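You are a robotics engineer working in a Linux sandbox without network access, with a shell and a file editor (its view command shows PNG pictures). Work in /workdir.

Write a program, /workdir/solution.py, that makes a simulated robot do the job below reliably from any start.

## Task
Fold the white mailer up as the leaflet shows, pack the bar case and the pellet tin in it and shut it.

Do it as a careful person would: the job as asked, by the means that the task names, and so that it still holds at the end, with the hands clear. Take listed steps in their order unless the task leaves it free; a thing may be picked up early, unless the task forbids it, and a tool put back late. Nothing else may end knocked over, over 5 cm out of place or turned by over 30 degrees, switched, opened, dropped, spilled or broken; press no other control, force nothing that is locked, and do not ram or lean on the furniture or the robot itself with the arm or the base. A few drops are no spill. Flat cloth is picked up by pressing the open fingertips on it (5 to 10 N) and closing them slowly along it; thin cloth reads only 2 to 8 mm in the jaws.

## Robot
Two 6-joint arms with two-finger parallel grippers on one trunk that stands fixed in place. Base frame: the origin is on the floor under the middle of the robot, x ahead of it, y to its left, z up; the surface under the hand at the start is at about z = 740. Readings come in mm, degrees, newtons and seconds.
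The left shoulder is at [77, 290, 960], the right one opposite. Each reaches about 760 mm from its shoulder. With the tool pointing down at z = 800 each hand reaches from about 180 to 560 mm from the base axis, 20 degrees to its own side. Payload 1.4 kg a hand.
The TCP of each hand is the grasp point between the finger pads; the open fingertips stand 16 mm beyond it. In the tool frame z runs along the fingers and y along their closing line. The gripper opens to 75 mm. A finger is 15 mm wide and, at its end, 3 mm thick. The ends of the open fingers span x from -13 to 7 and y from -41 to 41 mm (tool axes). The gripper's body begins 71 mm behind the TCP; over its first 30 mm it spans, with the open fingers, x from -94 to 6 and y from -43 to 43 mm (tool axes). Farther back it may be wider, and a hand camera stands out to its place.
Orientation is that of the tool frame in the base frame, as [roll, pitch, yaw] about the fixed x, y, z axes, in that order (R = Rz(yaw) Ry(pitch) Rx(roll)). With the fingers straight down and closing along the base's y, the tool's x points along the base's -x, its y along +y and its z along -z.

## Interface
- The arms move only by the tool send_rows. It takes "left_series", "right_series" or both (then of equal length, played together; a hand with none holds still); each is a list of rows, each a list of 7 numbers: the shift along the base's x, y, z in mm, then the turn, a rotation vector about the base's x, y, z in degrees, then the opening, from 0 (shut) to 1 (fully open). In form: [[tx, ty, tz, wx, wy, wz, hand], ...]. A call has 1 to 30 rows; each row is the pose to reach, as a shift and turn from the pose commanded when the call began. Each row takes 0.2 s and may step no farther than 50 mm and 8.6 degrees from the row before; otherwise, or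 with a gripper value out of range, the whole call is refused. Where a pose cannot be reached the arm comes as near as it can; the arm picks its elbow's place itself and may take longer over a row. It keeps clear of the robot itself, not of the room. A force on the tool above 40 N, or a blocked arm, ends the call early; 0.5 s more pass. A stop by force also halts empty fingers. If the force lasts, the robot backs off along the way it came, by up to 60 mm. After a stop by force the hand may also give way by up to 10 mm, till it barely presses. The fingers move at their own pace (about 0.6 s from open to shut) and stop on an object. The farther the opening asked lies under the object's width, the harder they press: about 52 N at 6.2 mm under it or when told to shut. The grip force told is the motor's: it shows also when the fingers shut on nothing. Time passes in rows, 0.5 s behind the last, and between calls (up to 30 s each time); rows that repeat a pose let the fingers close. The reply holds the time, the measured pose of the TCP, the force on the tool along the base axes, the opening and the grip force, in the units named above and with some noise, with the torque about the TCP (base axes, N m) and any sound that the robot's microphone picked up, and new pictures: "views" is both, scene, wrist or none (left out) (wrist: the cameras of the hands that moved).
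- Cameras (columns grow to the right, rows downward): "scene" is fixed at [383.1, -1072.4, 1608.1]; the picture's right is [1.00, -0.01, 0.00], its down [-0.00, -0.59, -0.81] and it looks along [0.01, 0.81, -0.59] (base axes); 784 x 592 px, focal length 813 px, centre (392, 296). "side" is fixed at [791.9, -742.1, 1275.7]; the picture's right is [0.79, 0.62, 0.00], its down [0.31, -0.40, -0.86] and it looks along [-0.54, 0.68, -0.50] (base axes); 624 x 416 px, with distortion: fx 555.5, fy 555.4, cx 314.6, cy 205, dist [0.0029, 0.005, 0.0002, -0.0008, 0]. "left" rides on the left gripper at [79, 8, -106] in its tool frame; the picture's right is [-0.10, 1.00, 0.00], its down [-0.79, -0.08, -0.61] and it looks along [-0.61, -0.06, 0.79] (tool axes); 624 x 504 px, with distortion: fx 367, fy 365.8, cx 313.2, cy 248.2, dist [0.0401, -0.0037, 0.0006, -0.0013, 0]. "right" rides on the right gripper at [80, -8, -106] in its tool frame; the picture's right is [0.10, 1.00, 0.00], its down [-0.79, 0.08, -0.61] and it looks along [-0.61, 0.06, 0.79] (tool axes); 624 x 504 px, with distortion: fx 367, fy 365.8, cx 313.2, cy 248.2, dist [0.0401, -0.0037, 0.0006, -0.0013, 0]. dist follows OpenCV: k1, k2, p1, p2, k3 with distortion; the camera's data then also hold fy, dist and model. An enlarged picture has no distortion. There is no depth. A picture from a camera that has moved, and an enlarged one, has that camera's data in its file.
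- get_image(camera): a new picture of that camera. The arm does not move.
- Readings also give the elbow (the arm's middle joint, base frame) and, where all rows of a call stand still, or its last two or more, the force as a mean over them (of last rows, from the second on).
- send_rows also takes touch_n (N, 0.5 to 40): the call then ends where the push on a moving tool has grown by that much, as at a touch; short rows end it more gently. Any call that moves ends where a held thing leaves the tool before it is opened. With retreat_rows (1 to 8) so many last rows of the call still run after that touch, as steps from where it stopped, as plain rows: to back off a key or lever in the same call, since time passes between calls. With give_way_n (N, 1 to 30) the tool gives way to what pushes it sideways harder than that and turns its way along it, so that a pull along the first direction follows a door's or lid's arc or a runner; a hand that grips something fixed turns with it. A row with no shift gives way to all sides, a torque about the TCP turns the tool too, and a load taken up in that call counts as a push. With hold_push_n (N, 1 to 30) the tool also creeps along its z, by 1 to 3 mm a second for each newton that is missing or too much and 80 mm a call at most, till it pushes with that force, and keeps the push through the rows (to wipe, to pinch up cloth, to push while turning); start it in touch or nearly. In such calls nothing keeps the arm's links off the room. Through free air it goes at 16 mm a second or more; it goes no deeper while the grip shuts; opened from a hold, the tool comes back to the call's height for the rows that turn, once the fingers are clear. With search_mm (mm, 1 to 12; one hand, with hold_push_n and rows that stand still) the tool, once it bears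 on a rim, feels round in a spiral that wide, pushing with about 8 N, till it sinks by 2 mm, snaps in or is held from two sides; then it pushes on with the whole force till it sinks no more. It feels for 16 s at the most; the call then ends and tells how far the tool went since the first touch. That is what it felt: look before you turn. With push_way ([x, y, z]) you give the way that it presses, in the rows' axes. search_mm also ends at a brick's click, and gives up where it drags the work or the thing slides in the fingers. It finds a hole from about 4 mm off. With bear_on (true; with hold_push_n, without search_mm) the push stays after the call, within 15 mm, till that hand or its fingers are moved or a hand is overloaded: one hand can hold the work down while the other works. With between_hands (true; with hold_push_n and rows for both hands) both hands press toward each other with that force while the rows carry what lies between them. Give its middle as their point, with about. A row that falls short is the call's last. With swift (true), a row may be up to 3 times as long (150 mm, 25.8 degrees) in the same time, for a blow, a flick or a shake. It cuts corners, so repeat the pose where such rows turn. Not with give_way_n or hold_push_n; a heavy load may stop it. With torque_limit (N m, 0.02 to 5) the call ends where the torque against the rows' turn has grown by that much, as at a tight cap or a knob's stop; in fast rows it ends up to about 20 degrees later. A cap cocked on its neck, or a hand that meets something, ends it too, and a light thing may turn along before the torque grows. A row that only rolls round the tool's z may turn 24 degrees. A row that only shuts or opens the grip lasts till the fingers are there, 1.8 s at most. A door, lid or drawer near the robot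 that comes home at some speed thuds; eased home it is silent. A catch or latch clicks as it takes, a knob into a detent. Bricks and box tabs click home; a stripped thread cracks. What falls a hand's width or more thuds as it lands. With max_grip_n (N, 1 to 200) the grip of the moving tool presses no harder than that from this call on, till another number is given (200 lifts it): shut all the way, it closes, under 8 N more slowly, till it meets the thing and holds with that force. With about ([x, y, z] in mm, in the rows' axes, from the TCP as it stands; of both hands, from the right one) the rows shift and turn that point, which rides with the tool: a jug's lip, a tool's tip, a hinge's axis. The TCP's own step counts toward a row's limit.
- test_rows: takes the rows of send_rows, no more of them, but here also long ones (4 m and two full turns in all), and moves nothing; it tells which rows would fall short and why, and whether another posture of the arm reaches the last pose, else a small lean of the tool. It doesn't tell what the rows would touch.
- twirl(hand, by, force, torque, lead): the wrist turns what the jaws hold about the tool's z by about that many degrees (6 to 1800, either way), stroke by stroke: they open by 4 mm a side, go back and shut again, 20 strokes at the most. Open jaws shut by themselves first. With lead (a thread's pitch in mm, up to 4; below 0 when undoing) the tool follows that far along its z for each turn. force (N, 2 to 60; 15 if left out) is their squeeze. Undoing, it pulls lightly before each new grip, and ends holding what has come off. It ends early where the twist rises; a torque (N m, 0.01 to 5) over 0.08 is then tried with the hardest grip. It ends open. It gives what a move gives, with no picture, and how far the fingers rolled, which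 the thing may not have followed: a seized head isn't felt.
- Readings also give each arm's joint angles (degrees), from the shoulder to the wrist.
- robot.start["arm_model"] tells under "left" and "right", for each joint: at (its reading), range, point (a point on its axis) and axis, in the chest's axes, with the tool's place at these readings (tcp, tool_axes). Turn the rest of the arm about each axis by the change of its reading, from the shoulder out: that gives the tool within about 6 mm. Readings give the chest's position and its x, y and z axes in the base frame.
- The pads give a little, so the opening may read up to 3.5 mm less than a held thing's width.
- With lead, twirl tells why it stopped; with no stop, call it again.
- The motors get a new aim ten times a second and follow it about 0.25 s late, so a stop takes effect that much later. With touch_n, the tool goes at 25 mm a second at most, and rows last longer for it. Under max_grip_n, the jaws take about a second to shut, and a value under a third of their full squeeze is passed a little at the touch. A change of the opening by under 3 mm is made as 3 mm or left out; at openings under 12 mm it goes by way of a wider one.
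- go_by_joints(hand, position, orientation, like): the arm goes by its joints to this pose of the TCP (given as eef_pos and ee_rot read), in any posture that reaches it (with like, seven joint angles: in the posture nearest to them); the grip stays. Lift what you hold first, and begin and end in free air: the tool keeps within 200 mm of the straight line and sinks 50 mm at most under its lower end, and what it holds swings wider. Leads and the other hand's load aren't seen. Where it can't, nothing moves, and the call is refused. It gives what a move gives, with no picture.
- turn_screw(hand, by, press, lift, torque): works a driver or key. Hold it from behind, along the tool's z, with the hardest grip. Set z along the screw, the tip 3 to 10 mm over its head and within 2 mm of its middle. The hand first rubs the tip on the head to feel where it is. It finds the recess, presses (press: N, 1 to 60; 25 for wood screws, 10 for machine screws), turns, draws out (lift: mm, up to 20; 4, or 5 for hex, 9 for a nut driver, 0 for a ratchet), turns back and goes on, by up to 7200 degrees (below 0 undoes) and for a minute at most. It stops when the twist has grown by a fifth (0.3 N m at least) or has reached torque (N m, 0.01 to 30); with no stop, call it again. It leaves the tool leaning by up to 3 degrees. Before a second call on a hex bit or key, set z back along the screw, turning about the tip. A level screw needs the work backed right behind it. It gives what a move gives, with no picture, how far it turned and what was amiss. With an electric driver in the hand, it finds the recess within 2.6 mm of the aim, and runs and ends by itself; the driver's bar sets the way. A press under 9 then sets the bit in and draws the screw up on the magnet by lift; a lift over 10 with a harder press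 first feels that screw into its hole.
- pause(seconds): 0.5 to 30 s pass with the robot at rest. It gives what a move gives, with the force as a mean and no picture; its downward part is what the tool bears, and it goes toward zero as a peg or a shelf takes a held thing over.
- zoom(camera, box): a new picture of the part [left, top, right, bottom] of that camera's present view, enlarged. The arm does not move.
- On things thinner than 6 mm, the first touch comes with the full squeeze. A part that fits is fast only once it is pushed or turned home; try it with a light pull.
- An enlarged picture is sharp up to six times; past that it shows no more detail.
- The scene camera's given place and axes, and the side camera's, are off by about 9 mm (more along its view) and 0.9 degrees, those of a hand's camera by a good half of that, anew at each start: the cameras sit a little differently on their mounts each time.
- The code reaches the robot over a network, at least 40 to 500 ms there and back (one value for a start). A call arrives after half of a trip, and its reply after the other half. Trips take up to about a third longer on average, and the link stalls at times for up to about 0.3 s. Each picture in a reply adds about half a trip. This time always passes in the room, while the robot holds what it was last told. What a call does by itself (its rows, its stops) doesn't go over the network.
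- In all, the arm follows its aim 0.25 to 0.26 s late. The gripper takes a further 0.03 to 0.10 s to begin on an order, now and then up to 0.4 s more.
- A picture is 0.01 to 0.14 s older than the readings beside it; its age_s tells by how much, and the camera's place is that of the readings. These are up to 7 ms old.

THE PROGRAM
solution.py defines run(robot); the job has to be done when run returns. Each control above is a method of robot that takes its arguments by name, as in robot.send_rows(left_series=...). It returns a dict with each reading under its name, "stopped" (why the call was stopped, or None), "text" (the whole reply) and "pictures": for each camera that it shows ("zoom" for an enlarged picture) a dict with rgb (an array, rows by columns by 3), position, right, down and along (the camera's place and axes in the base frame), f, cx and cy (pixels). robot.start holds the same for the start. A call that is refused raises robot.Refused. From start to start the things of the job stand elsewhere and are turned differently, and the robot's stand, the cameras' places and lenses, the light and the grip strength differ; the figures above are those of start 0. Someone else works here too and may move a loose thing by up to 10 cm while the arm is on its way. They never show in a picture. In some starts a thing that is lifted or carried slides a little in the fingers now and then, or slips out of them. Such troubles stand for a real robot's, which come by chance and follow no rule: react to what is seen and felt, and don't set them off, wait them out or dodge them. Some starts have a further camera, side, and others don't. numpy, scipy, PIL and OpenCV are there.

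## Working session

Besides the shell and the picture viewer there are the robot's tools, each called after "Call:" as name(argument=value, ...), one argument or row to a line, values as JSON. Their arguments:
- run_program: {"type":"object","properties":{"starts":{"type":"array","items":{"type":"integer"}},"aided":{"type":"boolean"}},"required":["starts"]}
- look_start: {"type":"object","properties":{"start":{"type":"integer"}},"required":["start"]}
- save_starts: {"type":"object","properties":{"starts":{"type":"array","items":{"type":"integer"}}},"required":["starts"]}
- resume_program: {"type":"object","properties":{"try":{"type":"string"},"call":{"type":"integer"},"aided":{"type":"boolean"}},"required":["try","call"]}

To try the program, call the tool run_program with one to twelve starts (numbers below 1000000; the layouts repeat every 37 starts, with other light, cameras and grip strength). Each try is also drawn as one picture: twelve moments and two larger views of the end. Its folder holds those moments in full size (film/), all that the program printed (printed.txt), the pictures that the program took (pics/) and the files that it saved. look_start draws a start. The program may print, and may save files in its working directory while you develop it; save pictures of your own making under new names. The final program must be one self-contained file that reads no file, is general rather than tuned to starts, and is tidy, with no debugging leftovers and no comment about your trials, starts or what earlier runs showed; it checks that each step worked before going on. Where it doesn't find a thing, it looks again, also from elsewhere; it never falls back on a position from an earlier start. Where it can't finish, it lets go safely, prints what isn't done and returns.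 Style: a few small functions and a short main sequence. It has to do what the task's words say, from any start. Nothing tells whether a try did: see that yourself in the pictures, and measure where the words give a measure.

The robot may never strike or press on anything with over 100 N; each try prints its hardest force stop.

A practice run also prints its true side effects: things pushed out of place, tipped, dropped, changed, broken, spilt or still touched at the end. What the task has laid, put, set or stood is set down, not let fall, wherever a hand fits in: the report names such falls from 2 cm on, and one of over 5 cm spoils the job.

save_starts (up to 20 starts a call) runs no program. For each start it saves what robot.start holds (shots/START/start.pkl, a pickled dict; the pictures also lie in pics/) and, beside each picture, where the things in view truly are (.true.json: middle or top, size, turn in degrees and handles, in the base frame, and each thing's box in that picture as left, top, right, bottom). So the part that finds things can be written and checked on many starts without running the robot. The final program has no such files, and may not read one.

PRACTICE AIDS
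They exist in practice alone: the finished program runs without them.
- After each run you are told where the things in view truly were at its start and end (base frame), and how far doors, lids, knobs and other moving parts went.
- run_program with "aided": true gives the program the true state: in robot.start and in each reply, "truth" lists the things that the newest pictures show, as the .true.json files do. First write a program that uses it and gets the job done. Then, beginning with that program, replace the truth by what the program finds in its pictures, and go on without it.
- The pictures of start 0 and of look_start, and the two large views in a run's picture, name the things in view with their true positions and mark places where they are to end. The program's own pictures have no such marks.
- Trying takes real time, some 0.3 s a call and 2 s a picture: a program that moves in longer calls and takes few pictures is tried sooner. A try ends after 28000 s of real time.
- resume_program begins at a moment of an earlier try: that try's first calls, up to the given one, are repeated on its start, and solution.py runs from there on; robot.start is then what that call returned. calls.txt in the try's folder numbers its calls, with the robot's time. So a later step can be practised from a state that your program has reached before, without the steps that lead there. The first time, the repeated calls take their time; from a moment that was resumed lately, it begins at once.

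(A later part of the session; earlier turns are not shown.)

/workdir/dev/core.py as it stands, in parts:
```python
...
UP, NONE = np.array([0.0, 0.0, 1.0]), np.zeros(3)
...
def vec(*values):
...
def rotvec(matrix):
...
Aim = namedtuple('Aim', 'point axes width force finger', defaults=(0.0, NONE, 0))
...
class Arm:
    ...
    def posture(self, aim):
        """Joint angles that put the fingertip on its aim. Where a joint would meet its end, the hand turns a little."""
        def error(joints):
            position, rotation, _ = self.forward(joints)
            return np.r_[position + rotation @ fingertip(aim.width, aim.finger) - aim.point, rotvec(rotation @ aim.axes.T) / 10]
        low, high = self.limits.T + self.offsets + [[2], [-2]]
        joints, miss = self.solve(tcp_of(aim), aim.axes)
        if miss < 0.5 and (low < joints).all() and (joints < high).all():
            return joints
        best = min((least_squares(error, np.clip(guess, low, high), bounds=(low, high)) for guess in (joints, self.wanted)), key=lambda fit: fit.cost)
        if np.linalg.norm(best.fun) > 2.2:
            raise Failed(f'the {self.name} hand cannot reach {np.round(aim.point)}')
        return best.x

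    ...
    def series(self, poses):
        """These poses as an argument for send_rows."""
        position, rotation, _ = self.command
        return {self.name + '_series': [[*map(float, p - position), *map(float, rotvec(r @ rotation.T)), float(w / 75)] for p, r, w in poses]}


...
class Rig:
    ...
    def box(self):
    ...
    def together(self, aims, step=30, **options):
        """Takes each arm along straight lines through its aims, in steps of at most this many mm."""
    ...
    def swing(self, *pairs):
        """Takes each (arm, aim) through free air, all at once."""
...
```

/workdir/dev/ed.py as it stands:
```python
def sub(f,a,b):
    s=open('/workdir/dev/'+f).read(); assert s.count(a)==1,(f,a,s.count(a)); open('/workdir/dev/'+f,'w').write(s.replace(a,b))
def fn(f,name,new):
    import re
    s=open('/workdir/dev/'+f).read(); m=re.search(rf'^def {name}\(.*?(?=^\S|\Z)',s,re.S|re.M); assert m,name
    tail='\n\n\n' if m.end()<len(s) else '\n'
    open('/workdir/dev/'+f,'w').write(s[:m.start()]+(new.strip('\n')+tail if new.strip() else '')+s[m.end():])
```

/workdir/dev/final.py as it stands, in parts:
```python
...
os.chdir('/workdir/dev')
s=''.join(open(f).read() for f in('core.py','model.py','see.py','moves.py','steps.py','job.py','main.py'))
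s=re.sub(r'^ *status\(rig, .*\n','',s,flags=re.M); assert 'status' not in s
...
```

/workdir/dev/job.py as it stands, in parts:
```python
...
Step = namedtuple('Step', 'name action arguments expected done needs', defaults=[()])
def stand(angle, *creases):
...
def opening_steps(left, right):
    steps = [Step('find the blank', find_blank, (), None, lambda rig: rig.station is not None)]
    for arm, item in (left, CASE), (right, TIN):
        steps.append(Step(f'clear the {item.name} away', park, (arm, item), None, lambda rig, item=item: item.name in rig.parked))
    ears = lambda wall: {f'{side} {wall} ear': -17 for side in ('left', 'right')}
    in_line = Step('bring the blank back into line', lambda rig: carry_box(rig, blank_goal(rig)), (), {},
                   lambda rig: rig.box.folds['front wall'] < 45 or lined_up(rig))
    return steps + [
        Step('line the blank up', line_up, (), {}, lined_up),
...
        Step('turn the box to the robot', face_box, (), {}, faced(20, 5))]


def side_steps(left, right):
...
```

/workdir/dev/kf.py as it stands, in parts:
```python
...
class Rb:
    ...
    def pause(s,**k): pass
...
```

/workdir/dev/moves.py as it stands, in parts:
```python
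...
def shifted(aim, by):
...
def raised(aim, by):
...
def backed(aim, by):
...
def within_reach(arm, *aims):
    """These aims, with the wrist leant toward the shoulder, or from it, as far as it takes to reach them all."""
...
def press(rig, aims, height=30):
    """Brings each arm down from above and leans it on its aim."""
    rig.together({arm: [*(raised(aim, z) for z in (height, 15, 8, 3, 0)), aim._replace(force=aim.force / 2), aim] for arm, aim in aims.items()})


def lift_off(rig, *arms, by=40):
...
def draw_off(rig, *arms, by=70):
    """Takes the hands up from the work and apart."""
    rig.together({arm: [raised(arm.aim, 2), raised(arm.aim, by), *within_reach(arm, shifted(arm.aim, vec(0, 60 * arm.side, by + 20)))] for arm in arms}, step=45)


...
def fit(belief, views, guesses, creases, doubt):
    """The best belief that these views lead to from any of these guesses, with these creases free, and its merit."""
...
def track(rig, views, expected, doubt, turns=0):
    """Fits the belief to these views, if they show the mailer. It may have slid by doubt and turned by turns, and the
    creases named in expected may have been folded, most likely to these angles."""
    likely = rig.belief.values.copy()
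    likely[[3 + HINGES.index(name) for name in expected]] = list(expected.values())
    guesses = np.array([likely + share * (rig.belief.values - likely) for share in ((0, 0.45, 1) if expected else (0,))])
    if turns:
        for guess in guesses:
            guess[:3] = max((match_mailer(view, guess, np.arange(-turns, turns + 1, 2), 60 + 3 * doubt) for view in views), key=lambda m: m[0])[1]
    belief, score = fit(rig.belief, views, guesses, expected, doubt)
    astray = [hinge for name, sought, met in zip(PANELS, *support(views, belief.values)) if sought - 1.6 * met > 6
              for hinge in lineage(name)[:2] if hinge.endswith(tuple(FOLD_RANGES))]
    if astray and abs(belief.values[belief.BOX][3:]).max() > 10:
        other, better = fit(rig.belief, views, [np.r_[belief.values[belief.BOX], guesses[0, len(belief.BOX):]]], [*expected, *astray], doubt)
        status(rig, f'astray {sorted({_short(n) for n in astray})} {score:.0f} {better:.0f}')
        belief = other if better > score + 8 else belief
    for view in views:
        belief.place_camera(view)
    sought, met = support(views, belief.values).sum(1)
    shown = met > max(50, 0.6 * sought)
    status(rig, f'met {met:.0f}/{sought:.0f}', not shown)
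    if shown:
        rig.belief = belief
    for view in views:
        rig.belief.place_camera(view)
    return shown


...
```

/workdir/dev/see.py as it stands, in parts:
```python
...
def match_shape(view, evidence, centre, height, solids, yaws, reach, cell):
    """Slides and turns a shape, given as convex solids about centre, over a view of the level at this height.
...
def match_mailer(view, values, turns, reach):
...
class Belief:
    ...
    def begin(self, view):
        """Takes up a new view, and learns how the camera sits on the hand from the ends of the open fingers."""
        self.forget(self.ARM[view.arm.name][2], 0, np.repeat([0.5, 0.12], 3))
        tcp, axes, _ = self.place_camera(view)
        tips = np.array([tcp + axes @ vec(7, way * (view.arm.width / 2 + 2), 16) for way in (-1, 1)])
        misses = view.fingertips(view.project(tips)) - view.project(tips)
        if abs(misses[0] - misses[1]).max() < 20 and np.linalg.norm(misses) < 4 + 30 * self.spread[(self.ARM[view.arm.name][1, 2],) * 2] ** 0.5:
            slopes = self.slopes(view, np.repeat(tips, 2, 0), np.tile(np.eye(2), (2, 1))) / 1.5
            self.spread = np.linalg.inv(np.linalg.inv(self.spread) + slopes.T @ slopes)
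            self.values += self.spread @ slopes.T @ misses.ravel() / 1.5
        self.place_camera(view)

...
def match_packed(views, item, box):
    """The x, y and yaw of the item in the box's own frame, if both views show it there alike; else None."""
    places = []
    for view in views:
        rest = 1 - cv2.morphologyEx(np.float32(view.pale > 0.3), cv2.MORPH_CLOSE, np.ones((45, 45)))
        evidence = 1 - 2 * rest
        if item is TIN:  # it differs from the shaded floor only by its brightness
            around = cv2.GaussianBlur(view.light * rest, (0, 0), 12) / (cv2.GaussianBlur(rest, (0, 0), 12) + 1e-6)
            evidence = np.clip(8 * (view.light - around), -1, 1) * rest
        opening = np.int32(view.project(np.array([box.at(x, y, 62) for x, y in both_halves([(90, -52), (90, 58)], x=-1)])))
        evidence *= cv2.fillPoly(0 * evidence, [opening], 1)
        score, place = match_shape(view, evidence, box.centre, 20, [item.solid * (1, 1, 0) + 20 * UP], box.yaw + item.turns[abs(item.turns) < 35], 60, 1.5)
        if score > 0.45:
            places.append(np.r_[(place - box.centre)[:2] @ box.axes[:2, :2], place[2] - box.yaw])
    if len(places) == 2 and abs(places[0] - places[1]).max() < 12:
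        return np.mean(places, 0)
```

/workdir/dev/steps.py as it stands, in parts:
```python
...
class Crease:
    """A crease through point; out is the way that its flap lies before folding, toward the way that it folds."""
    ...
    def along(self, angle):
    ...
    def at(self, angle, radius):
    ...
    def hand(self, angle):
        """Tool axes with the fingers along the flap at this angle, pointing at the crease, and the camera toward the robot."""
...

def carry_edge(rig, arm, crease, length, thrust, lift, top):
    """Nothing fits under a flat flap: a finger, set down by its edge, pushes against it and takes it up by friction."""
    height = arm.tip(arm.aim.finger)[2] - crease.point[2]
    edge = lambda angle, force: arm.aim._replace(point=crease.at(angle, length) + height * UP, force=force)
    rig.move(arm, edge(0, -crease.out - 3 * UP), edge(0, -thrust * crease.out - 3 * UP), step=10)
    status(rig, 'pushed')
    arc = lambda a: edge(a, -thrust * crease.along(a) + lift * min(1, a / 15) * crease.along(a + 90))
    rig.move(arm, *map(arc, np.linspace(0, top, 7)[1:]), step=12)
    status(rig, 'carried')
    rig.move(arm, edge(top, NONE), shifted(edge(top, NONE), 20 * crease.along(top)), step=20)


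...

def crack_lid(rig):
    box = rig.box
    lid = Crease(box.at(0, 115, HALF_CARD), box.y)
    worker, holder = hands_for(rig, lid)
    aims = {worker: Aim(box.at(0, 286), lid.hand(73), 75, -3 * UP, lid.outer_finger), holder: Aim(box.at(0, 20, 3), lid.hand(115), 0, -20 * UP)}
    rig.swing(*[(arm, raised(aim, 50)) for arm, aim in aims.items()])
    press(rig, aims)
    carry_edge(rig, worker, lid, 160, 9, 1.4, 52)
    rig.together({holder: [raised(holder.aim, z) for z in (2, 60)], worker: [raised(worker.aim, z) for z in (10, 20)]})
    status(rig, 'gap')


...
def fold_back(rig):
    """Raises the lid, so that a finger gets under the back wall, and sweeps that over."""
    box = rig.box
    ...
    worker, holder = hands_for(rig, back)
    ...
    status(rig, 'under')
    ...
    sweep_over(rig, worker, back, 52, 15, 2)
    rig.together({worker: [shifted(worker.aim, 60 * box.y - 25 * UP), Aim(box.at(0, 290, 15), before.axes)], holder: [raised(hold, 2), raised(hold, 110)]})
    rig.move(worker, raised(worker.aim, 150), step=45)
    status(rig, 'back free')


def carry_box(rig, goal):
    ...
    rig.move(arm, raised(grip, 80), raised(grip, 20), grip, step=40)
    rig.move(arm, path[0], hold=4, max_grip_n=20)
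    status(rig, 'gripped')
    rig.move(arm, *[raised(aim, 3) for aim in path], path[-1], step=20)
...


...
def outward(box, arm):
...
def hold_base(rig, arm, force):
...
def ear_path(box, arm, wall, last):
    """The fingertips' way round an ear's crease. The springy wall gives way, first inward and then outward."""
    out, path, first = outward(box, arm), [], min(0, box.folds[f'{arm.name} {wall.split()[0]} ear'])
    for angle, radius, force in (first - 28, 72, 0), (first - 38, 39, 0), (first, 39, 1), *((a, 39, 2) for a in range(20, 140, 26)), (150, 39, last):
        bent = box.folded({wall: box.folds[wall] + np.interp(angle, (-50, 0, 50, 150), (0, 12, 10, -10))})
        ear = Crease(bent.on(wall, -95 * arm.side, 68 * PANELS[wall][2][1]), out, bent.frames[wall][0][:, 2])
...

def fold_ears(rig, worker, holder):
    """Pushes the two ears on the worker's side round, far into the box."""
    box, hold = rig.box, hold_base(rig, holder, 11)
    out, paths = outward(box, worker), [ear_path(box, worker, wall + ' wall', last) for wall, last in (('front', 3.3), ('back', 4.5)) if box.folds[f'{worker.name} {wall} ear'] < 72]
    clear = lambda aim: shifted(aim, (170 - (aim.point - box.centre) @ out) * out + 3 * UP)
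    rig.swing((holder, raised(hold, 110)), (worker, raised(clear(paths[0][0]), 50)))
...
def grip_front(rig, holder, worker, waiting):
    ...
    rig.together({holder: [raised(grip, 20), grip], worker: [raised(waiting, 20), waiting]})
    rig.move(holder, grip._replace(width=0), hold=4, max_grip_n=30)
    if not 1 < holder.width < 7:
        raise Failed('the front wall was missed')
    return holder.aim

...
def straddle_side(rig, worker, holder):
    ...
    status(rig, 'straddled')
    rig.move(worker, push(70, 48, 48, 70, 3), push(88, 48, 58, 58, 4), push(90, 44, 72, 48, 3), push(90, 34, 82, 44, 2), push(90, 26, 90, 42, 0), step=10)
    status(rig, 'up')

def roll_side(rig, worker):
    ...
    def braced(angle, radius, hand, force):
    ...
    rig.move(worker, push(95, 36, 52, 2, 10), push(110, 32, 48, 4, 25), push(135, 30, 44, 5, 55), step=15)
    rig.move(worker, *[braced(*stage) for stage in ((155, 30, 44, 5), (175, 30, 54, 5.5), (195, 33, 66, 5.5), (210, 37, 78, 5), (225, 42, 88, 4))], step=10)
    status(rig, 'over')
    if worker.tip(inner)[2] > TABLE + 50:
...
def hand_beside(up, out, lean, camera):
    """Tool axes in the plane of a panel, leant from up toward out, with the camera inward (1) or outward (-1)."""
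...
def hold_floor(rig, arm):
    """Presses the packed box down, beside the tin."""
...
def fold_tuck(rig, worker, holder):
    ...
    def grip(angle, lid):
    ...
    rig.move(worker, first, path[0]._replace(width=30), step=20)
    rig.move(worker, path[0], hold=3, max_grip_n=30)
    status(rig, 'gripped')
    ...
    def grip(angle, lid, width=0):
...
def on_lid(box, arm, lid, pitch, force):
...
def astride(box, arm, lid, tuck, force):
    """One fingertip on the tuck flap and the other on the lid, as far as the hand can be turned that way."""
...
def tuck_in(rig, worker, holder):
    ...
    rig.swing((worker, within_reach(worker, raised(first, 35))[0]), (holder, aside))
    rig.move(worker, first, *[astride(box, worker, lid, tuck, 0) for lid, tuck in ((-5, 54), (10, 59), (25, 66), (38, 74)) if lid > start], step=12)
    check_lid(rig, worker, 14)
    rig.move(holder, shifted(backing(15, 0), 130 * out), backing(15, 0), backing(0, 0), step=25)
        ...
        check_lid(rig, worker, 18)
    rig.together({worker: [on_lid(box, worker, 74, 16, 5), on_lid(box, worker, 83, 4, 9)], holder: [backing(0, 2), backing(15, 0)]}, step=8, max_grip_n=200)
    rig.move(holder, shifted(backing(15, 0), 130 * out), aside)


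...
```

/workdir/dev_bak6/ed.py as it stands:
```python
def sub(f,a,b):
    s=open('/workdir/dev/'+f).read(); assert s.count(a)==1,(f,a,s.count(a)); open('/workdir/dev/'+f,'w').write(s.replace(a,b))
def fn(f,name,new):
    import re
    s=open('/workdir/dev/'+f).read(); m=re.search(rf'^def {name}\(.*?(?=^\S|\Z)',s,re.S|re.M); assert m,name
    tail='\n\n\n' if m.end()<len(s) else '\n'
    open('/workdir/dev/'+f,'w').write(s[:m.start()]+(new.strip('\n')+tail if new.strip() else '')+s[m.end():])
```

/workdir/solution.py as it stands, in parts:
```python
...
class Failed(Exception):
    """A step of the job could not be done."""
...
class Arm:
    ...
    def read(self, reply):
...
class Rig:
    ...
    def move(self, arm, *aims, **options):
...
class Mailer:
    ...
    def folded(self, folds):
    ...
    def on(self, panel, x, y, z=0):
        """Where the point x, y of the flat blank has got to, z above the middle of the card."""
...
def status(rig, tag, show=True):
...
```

```bash
cd /workdir/dev; export OMP_NUM_THREADS=1; python3 - <<'E'
from ed import *
sub('steps.py','''def carry_edge(''','''def grip_card(rig, arm, aim, force):
    rig.move(arm, aim._replace(width=0), hold=4, max_grip_n=force)
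    if not 1 < arm.width < 7:
        raise Failed('the fingers missed the card')


def carry_edge(''')
sub('steps.py',"    rig.move(arm, path[0], hold=4, max_grip_n=20)\n","    grip_card(rig, arm, path[0], 20)\n")
sub('steps.py','''    rig.move(holder, grip._replace(width=0), hold=4, max_grip_n=30)
    if not 1 < holder.width < 7:
        raise Failed('the front wall was missed')
''','''    grip_card(rig, holder, grip, 30)
''')
s=open('steps.py').read(); assert s.count("rig.move(worker, path[0], hold=3, max_grip_n=30)")==2
open('steps.py','w').write(s.replace("rig.move(worker, path[0], hold=3, max_grip_n=30)","grip_card(rig, worker, path[0], 30)"))
E
timeout 570 python3 rt.py packed t1 '14..15' 2>&1 | grep "^seen\|FAIL\|Error\|Trying" | cut -c1-150; cat final.py; python3 final.py; python3 -m pyflakes ../solution.py 2>&1 | head; wc ../solution.py; awk 'length>150' ../solution.py | wc -l; cp ../solution.py ../final_v1.py; rm -rf ../dev_bak7; cp -r ../dev ../dev_bak7
```

```text
seen: box 362,4,-89 FW82 BW85 lid-20 TF55 RFE79 RBE81 ROW85 RWT62 RIW83 LFE80 LBE81 LOW86 LWT77 LIW85 | lid-19 RLW-0
seen: box 363,5,-88 FW81 BW85 lid-19 TF55 RFE80 RBE81 RLW98 ROW86 RWT61 RIW83 LFE80 LBE81 LOW87 LWT76 LIW85 | RLW99
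"""final.py : the self-contained program -> solution.py"""
import re,os,py_compile
os.chdir('/workdir/dev')
s=''.join(open(f).read() for f in('core.py','model.py','see.py','moves.py','steps.py','job.py','main.py'))
s=re.sub(r'^ *status\(rig, .*\n','',s,flags=re.M); assert 'status' not in s
open('../solution.py','w').write(s); py_compile.compile('../solution.py',doraise=True); print(len(s.split('\n')),'lines')
1532 lines
python3.13: No module named pyflakes
 1531  9939 77900 ../solution.py
7
```

```bash
cd /workdir; awk 'length>140 {print FILENAME": "FNR": "length": "substr($0,1,60)}' solution.py; python3 - <<'E'
import ast,re,collections
s=open('solution.py').read(); t=ast.parse(s)
cnt=collections.Counter(re.findall(r'[A-Za-z_]\w*',s))
for n in ast.walk(t):
    if isinstance(n,(ast.FunctionDef,ast.ClassDef)) and cnt[n.name]<2: print('unused',n.name)
    if isinstance(n,ast.FunctionDef):
        st={x.id for x in ast.walk(n) if isinstance(x,ast.Name) and isinstance(x.ctx,ast.Store)}|{a.arg for a in n.args.args}
        ld={x.id for x in ast.walk(n) if isinstance(x,ast.Name) and isinstance(x.ctx,ast.Load)}
        if st-ld-{'_','self'}: print(n.name,st-ld-{'_','self'})
        if n.end_lineno-n.lineno>24: print('long',n.name,n.end_lineno-n.lineno)
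for n in t.body:
    if isinstance(n,ast.Assign):
        for x in ast.walk(n):
            if isinstance(x,ast.Name) and isinstance(x.ctx,ast.Store) and cnt[x.id]<2: print('unused',x.id)
E
```

```text
solution.py: 158: 150:         best = min((least_squares(error, np.clip(guess, low,
solution.py: 176: 142:         return {self.name + '_series': [[*map(float, p - pos
solution.py: 558: 144:         if abs(misses[0] - misses[1]).max() < 20 and np.lina
solution.py: 641: 155:         score, place = match_shape(view, evidence, box.centr
solution.py: 678: 144:     rig.together({arm: [*(raised(aim, z) for z in (height, 1
solution.py: 687: 161:     rig.together({arm: [raised(arm.aim, 2), raised(arm.aim, 
solution.py: 744: 146:             guess[:3] = max((match_mailer(view, guess, np.ar
solution.py: 749: 141:         other, better = fit(rig.belief, views, [np.r_[belief
solution.py: 1019: 144:     aims = {worker: Aim(box.at(0, 286), lid.hand(73), 75, -3
solution.py: 1058: 155:     rig.together({worker: [shifted(worker.aim, 60 * box.y - 
solution.py: 1103: 149:     for angle, radius, force in (first - 28, 72, 0), (first 
solution.py: 1114: 181:     out, paths = outward(box, worker), [ear_path(box, worker
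solution.py: 1192: 154:     rig.move(worker, push(70, 48, 48, 70, 3), push(88, 48, 5
solution.py: 1205: 156:     rig.move(worker, *[braced(*stage) for stage in ((155, 30
solution.py: 1359: 141:     rig.move(worker, grip(65, upright), grip(45, upright), g
solution.py: 1405: 148:     rig.move(worker, first, *[astride(box, worker, lid, tuck
solution.py: 1411: 156:     rig.together({worker: [on_lid(box, worker, 74, 16, 5), o
solution.py: 1467: 150:         Step('fold the back wall', fold_back, (), {'front wa
long fold_wing 34
unused run
```

```bash
cd /workdir/dev; export OMP_NUM_THREADS=1; python3 - <<'E'
from ed import *
sub('core.py','''        best = min((least_squares(error, np.clip(guess, low, high), bounds=(low, high)) for guess in (joints, self.wanted)), key=lambda fit: fit.cost)
''','''        fits = [least_squares(error, np.clip(guess, low, high), bounds=(low, high)) for guess in (joints, self.wanted)]
        best = min(fits, key=lambda fitted: fitted.cost)
''')
sub('core.py','''        return {self.name + '_series': [[*map(float, p - position), *map(float, rotvec(r @ rotation.T)), float(w / 75)] for p, r, w in poses]}
''','''        return {self.name + '_series': [np.r_[p - position, rotvec(r @ rotation.T), w / 75].tolist() for p, r, w in poses]}
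''')
sub('see.py','''        if abs(misses[0] - misses[1]).max() < 20 and np.linalg.norm(misses) < 4 + 30 * self.spread[(self.ARM[view.arm.name][1, 2],) * 2] ** 0.5:
''','''        doubt = self.spread.diagonal()[self.ARM[view.arm.name][1, 2]] ** 0.5
        if abs(misses[0] - misses[1]).max() < 20 and np.linalg.norm(misses) < 4 + 30 * doubt:
''')
sub('see.py','''        score, place = match_shape(view, evidence, box.centre, 20, [item.solid * (1, 1, 0) + 20 * UP], box.yaw + item.turns[abs(item.turns) < 35], 60, 1.5)
''','''        top, yaws = item.solid * (1, 1, 0) + 20 * UP, box.yaw + item.turns[abs(item.turns) < 35]
        score, place = match_shape(view, evidence, box.centre, 20, [top], yaws, 60, 1.5)
''')
sub('moves.py','''    rig.together({arm: [*(raised(aim, z) for z in (height, 15, 8, 3, 0)), aim._replace(force=aim.force / 2), aim] for arm, aim in aims.items()})
''','''    rig.together({arm: [*(raised(aim, z) for z in (height, 15, 8, 3, 0)), aim._replace(force=aim.force / 2), aim]
                  for arm, aim in aims.items()})
''')
sub('moves.py','''    rig.together({arm: [raised(arm.aim, 2), raised(arm.aim, by), *within_reach(arm, shifted(arm.aim, vec(0, 60 * arm.side, by + 20)))] for arm in arms}, step=45)
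''','''    aside = {arm: within_reach(arm, shifted(arm.aim, vec(0, 60 * arm.side, by + 20))) for arm in arms}
    rig.together({arm: [raised(arm.aim, 2), raised(arm.aim, by), *aside[arm]] for arm in arms}, step=45)
''')
sub('moves.py','''            guess[:3] = max((match_mailer(view, guess, np.arange(-turns, turns + 1, 2), 60 + 3 * doubt) for view in views), key=lambda m: m[0])[1]
''','''            matches = [match_mailer(view, guess, np.arange(-turns, turns + 1, 2), 60 + 3 * doubt) for view in views]
            guess[:3] = max(matches, key=lambda match: match[0])[1]
''')
sub('moves.py','''        other, better = fit(rig.belief, views, [np.r_[belief.values[belief.BOX], guesses[0, len(belief.BOX):]]], [*expected, *astray], doubt)
''','''        guess = np.r_[belief.values[belief.BOX], guesses[0, len(belief.BOX):]]
        other, better = fit(rig.belief, views, [guess], [*expected, *astray], doubt)
''')
sub('steps.py','''    aims = {worker: Aim(box.at(0, 286), lid.hand(73), 75, -3 * UP, lid.outer_finger), holder: Aim(box.at(0, 20, 3), lid.hand(115), 0, -20 * UP)}
''','''    aims = {worker: Aim(box.at(0, 286), lid.hand(73), 75, -3 * UP, lid.outer_finger),
            holder: Aim(box.at(0, 20, 3), lid.hand(115), 0, -20 * UP)}
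''')
sub('steps.py','''def crack_lid(rig):
''','''def crack_lid(rig):
    """Bends the lid up once, so that it stays a little off the table."""
''')
sub('steps.py','''    rig.together({worker: [shifted(worker.aim, 60 * box.y - 25 * UP), Aim(box.at(0, 290, 15), before.axes)], holder: [raised(hold, 2), raised(hold, 110)]})
''','''    rig.together({worker: [shifted(worker.aim, 60 * box.y - 25 * UP), Aim(box.at(0, 290, 15), before.axes)],
                  holder: [raised(hold, 2), raised(hold, 110)]})
''')
sub('steps.py','''    for angle, radius, force in (first - 28, 72, 0), (first - 38, 39, 0), (first, 39, 1), *((a, 39, 2) for a in range(20, 140, 26)), (150, 39, last):
''','''    approach = (first - 28, 72, 0), (first - 38, 39, 0), (first, 39, 1)
    for angle, radius, force in *approach, *((a, 39, 2) for a in range(20, 140, 26)), (150, 39, last):
''')
sub('steps.py','''    box, hold = rig.box, hold_base(rig, holder, 11)
    out, paths = outward(box, worker), [ear_path(box, worker, wall + ' wall', last) for wall, last in (('front', 3.3), ('back', 4.5)) if box.folds[f'{worker.name} {wall} ear'] < 72]
''','''    box, out, hold = rig.box, outward(rig.box, worker), hold_base(rig, holder, 11)
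    paths = [ear_path(box, worker, wall + ' wall', last) for wall, last in (('front', 3.3), ('back', 4.5))
             if box.folds[f'{worker.name} {wall} ear'] <= 72]
''')
sub('steps.py','''    rig.move(worker, push(70, 48, 48, 70, 3), push(88, 48, 58, 58, 4), push(90, 44, 72, 48, 3), push(90, 34, 82, 44, 2), push(90, 26, 90, 42, 0), step=10)
''','''    stages = (70, 48, 48, 70, 3), (88, 48, 58, 58, 4), (90, 44, 72, 48, 3), (90, 34, 82, 44, 2), (90, 26, 90, 42, 0)
    rig.move(worker, *[push(*stage) for stage in stages], step=10)
''')
sub('steps.py','''    rig.move(worker, *[braced(*stage) for stage in ((155, 30, 44, 5), (175, 30, 54, 5.5), (195, 33, 66, 5.5), (210, 37, 78, 5), (225, 42, 88, 4))], step=10)
''','''    stages = (155, 30, 44, 5), (175, 30, 54, 5.5), (195, 33, 66, 5.5), (210, 37, 78, 5), (225, 42, 88, 4)
    rig.move(worker, *[braced(*stage) for stage in stages], step=10)
''')
sub('steps.py','''    rig.move(worker, first, *[astride(box, worker, lid, tuck, 0) for lid, tuck in ((-5, 54), (10, 59), (25, 66), (38, 74)) if lid > start], step=12)
''','''    path = [astride(box, worker, lid, tuck, 0) for lid, tuck in ((-5, 54), (10, 59), (25, 66), (38, 74)) if lid > start]
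    rig.move(worker, first, *path, step=12)
''')
sub('steps.py','''    rig.together({worker: [on_lid(box, worker, 74, 16, 5), on_lid(box, worker, 83, 4, 9)], holder: [backing(0, 2), backing(15, 0)]}, step=8, max_grip_n=200)
''','''    rig.together({worker: [on_lid(box, worker, 74, 16, 5), on_lid(box, worker, 83, 4, 9)],
                  holder: [backing(0, 2), backing(15, 0)]}, step=8, max_grip_n=200)
''')
sub('job.py','''        Step('fold the front wall', fold_front, (), {'front wall': 88, 'lid': 15} | ears('front'), stand(76, 'front wall'), (in_line,)),
        Step('fold the back wall', fold_back, (), {'front wall': 82, 'back wall': 84, 'lid': -22} | ears('back'), stand(74, 'back wall'), (in_line,)),
''','''        Step('fold the front wall', fold_front, (), {'front wall': 88, 'lid': 15} | ears('front'),
             stand(76, 'front wall'), (in_line,)),
        Step('fold the back wall', fold_back, (), {'front wall': 82, 'back wall': 84, 'lid': -22} | ears('back'),
             stand(74, 'back wall'), (in_line,)),
''')
fn('steps.py','fold_wing','''def wing_crease(box, arm, lean):
    """The crease of the wing on this arm's side, and the way up the lid, when the lid leans forward by so much."""
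    bent = box.folded({'lid': lean + 90 - box.folds['back wall']})
    up, inward = bent.frames['lid'][0].T[1:]
    return Crease(bent.on('lid', -86.8 * arm.side, 170), outward(box, arm), inward), up


def roll_wing(rig, worker, holder, rest, upright):
    """Grips a wing and rolls it forward, which also brings the lid from its lean at rest to nearly upright."""
    def grip(angle, width=0, lean=upright):
        wing, up = wing_crease(rig.box, worker, lean)
        return Aim(wing.at(angle, 24), hand_beside(up, wing.along(angle), 58, -1), width)
    start, hold = rig.box.folds[worker.name + ' lid wing'], hold_floor(rig, holder)
    first = grip(start, 60)._replace(point=grip(start, lean=rest).point)
    rig.swing((holder, raised(hold, 130)), (worker, *within_reach(worker, backed(first, 70))))
    press(rig, {holder: hold})
    rig.move(worker, *within_reach(worker, first), grip(start, 30), step=20)
    grip_card(rig, worker, grip(start), 30)
    status(rig, 'gripped')
    rig.move(worker, *map(grip, np.linspace(start, 90, 6)), step=15)
    status(rig, 'rolled')
    rig.move(worker, grip(65), grip(45), grip(40, 45), backed(grip(40, 45), 70), step=25, max_grip_n=200)
    status(rig, 'let go')


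def pinch_wing(rig, arm, upright):
    """Pushes a wing on with one finger, the other behind the lid, and pinches it flat, so that it springs back to square."""
    def push(angle, width, force=0, give=0):
        wing, up = wing_crease(rig.box, arm, upright + give)
        axes = hand_beside(up, wing.out, 50, 1)
        return within_reach(arm, wing.push(angle, 36, axes, force, width, np.sign(axes[:, 1] @ wing.toward)))[0]
    path = [push(*stage) for stage in ((20, 20, 0, -3), (50, 35, 1), (75, 55, 2, 2), (100, 55, 3, 1), (125, 45, 3), (150, 28, 2))]
    rig.swing((arm, *within_reach(arm, shifted(path[0], 55 * outward(rig.box, arm)))))
    rig.move(arm, *path, step=12)
    rig.move(arm, push(176, 0), hold=4, max_grip_n=20)
    rig.robot.pause(seconds=6)
    status(rig, 'pinched')
    last = push(85, 75)
    rig.move(arm, push(150, 35), push(120, 65), last, *within_reach(arm, backed(last, 50)), step=25, max_grip_n=200)
    status(rig, 'let go')


def fold_wing(rig, worker, holder):
    rest = rig.box.folds['lid'] + rig.box.folds['back wall'] - 90
    upright = max(rest, -12)
    roll_wing(rig, worker, holder, rest, upright)
    pinch_wing(rig, worker, upright)
    draw_off(rig, holder, by=110)
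''')
E
(timeout 570 python3 rt.py packed t1 '14..17' 2>&1 | grep "^seen\|FAIL\|Error\|Trying" | cut -c1-150 > /tmp/k1.txt & timeout 570 python3 rt.py 348,-40,0 t2 "setattr(rig,'station',360);4..9" 2>&1 | grep "^seen\|FAIL\|Error\|Trying" | cut -c1-150 > /tmp/k2.txt; wait); cat /tmp/k1.txt /tmp/k2.txt; python3 final.py; awk 'length>140' ../solution.py | wc -l
```

```text
seen: box 362,4,-89 FW82 BW85 lid-20 TF55 RFE79 RBE81 ROW85 RWT62 RIW83 LFE80 LBE81 LOW86 LWT77 LIW85 | lid-19 RLW-0
seen: box 363,5,-88 FW81 BW85 lid-19 TF55 RFE80 RBE81 RLW98 ROW86 RWT61 RIW83 LFE80 LBE81 LOW87 LWT76 LIW85 | RLW99
seen: box 364,4,-88 FW82 BW85 lid-19 TF56 RFE80 RBE81 RLW100 ROW86 RWT61 RIW83 LFE80 LBE81 LLW97 LOW88 LWT75 LIW85 | LLW99
seen: box 363,4,-88 FW82 BW89 lid81 TF86 RFE80 RBE81 RLW100 ROW86 RWT60 RIW83 LFE80 LBE82 LLW97 LOW89 LWT75 LIW85 | lid88 TF91 @b0,31,10,0
seen: box 347,-41,0 FW82 lid19 | | R 1,-106,256 e 0,1,1 F 1,1,2
seen: box 349,-46,-0 FW82 BW79 lid-19 | | R -1,-99,257 e 1,-0,2 F 0,2,2
seen: box 358,-1,-90 FW79 BW79 lid-20 | tilt0 FW82 BW79
seen: box 359,-1,-90 FW79 BW79 lid-20 RFE84 RBE84 | BW79 RBE83
seen: box 359,-1,-90 FW79 BW79 lid-21 RFE84 RBE84 LFE86 LBE84 | BW79 LBE83
seen: box 358,1,-89 FW84 BW85 lid-21 RFE81 RBE82 ROW87 RWT81 RIW86 LFE84 LBE84 | BW84 RWT89
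1558 lines
0
```

```bash
cd /workdir; cp solution.py final_v1.py; rm -rf dev_bak7; cp -r dev dev_bak7
```

```text
(no output)
```

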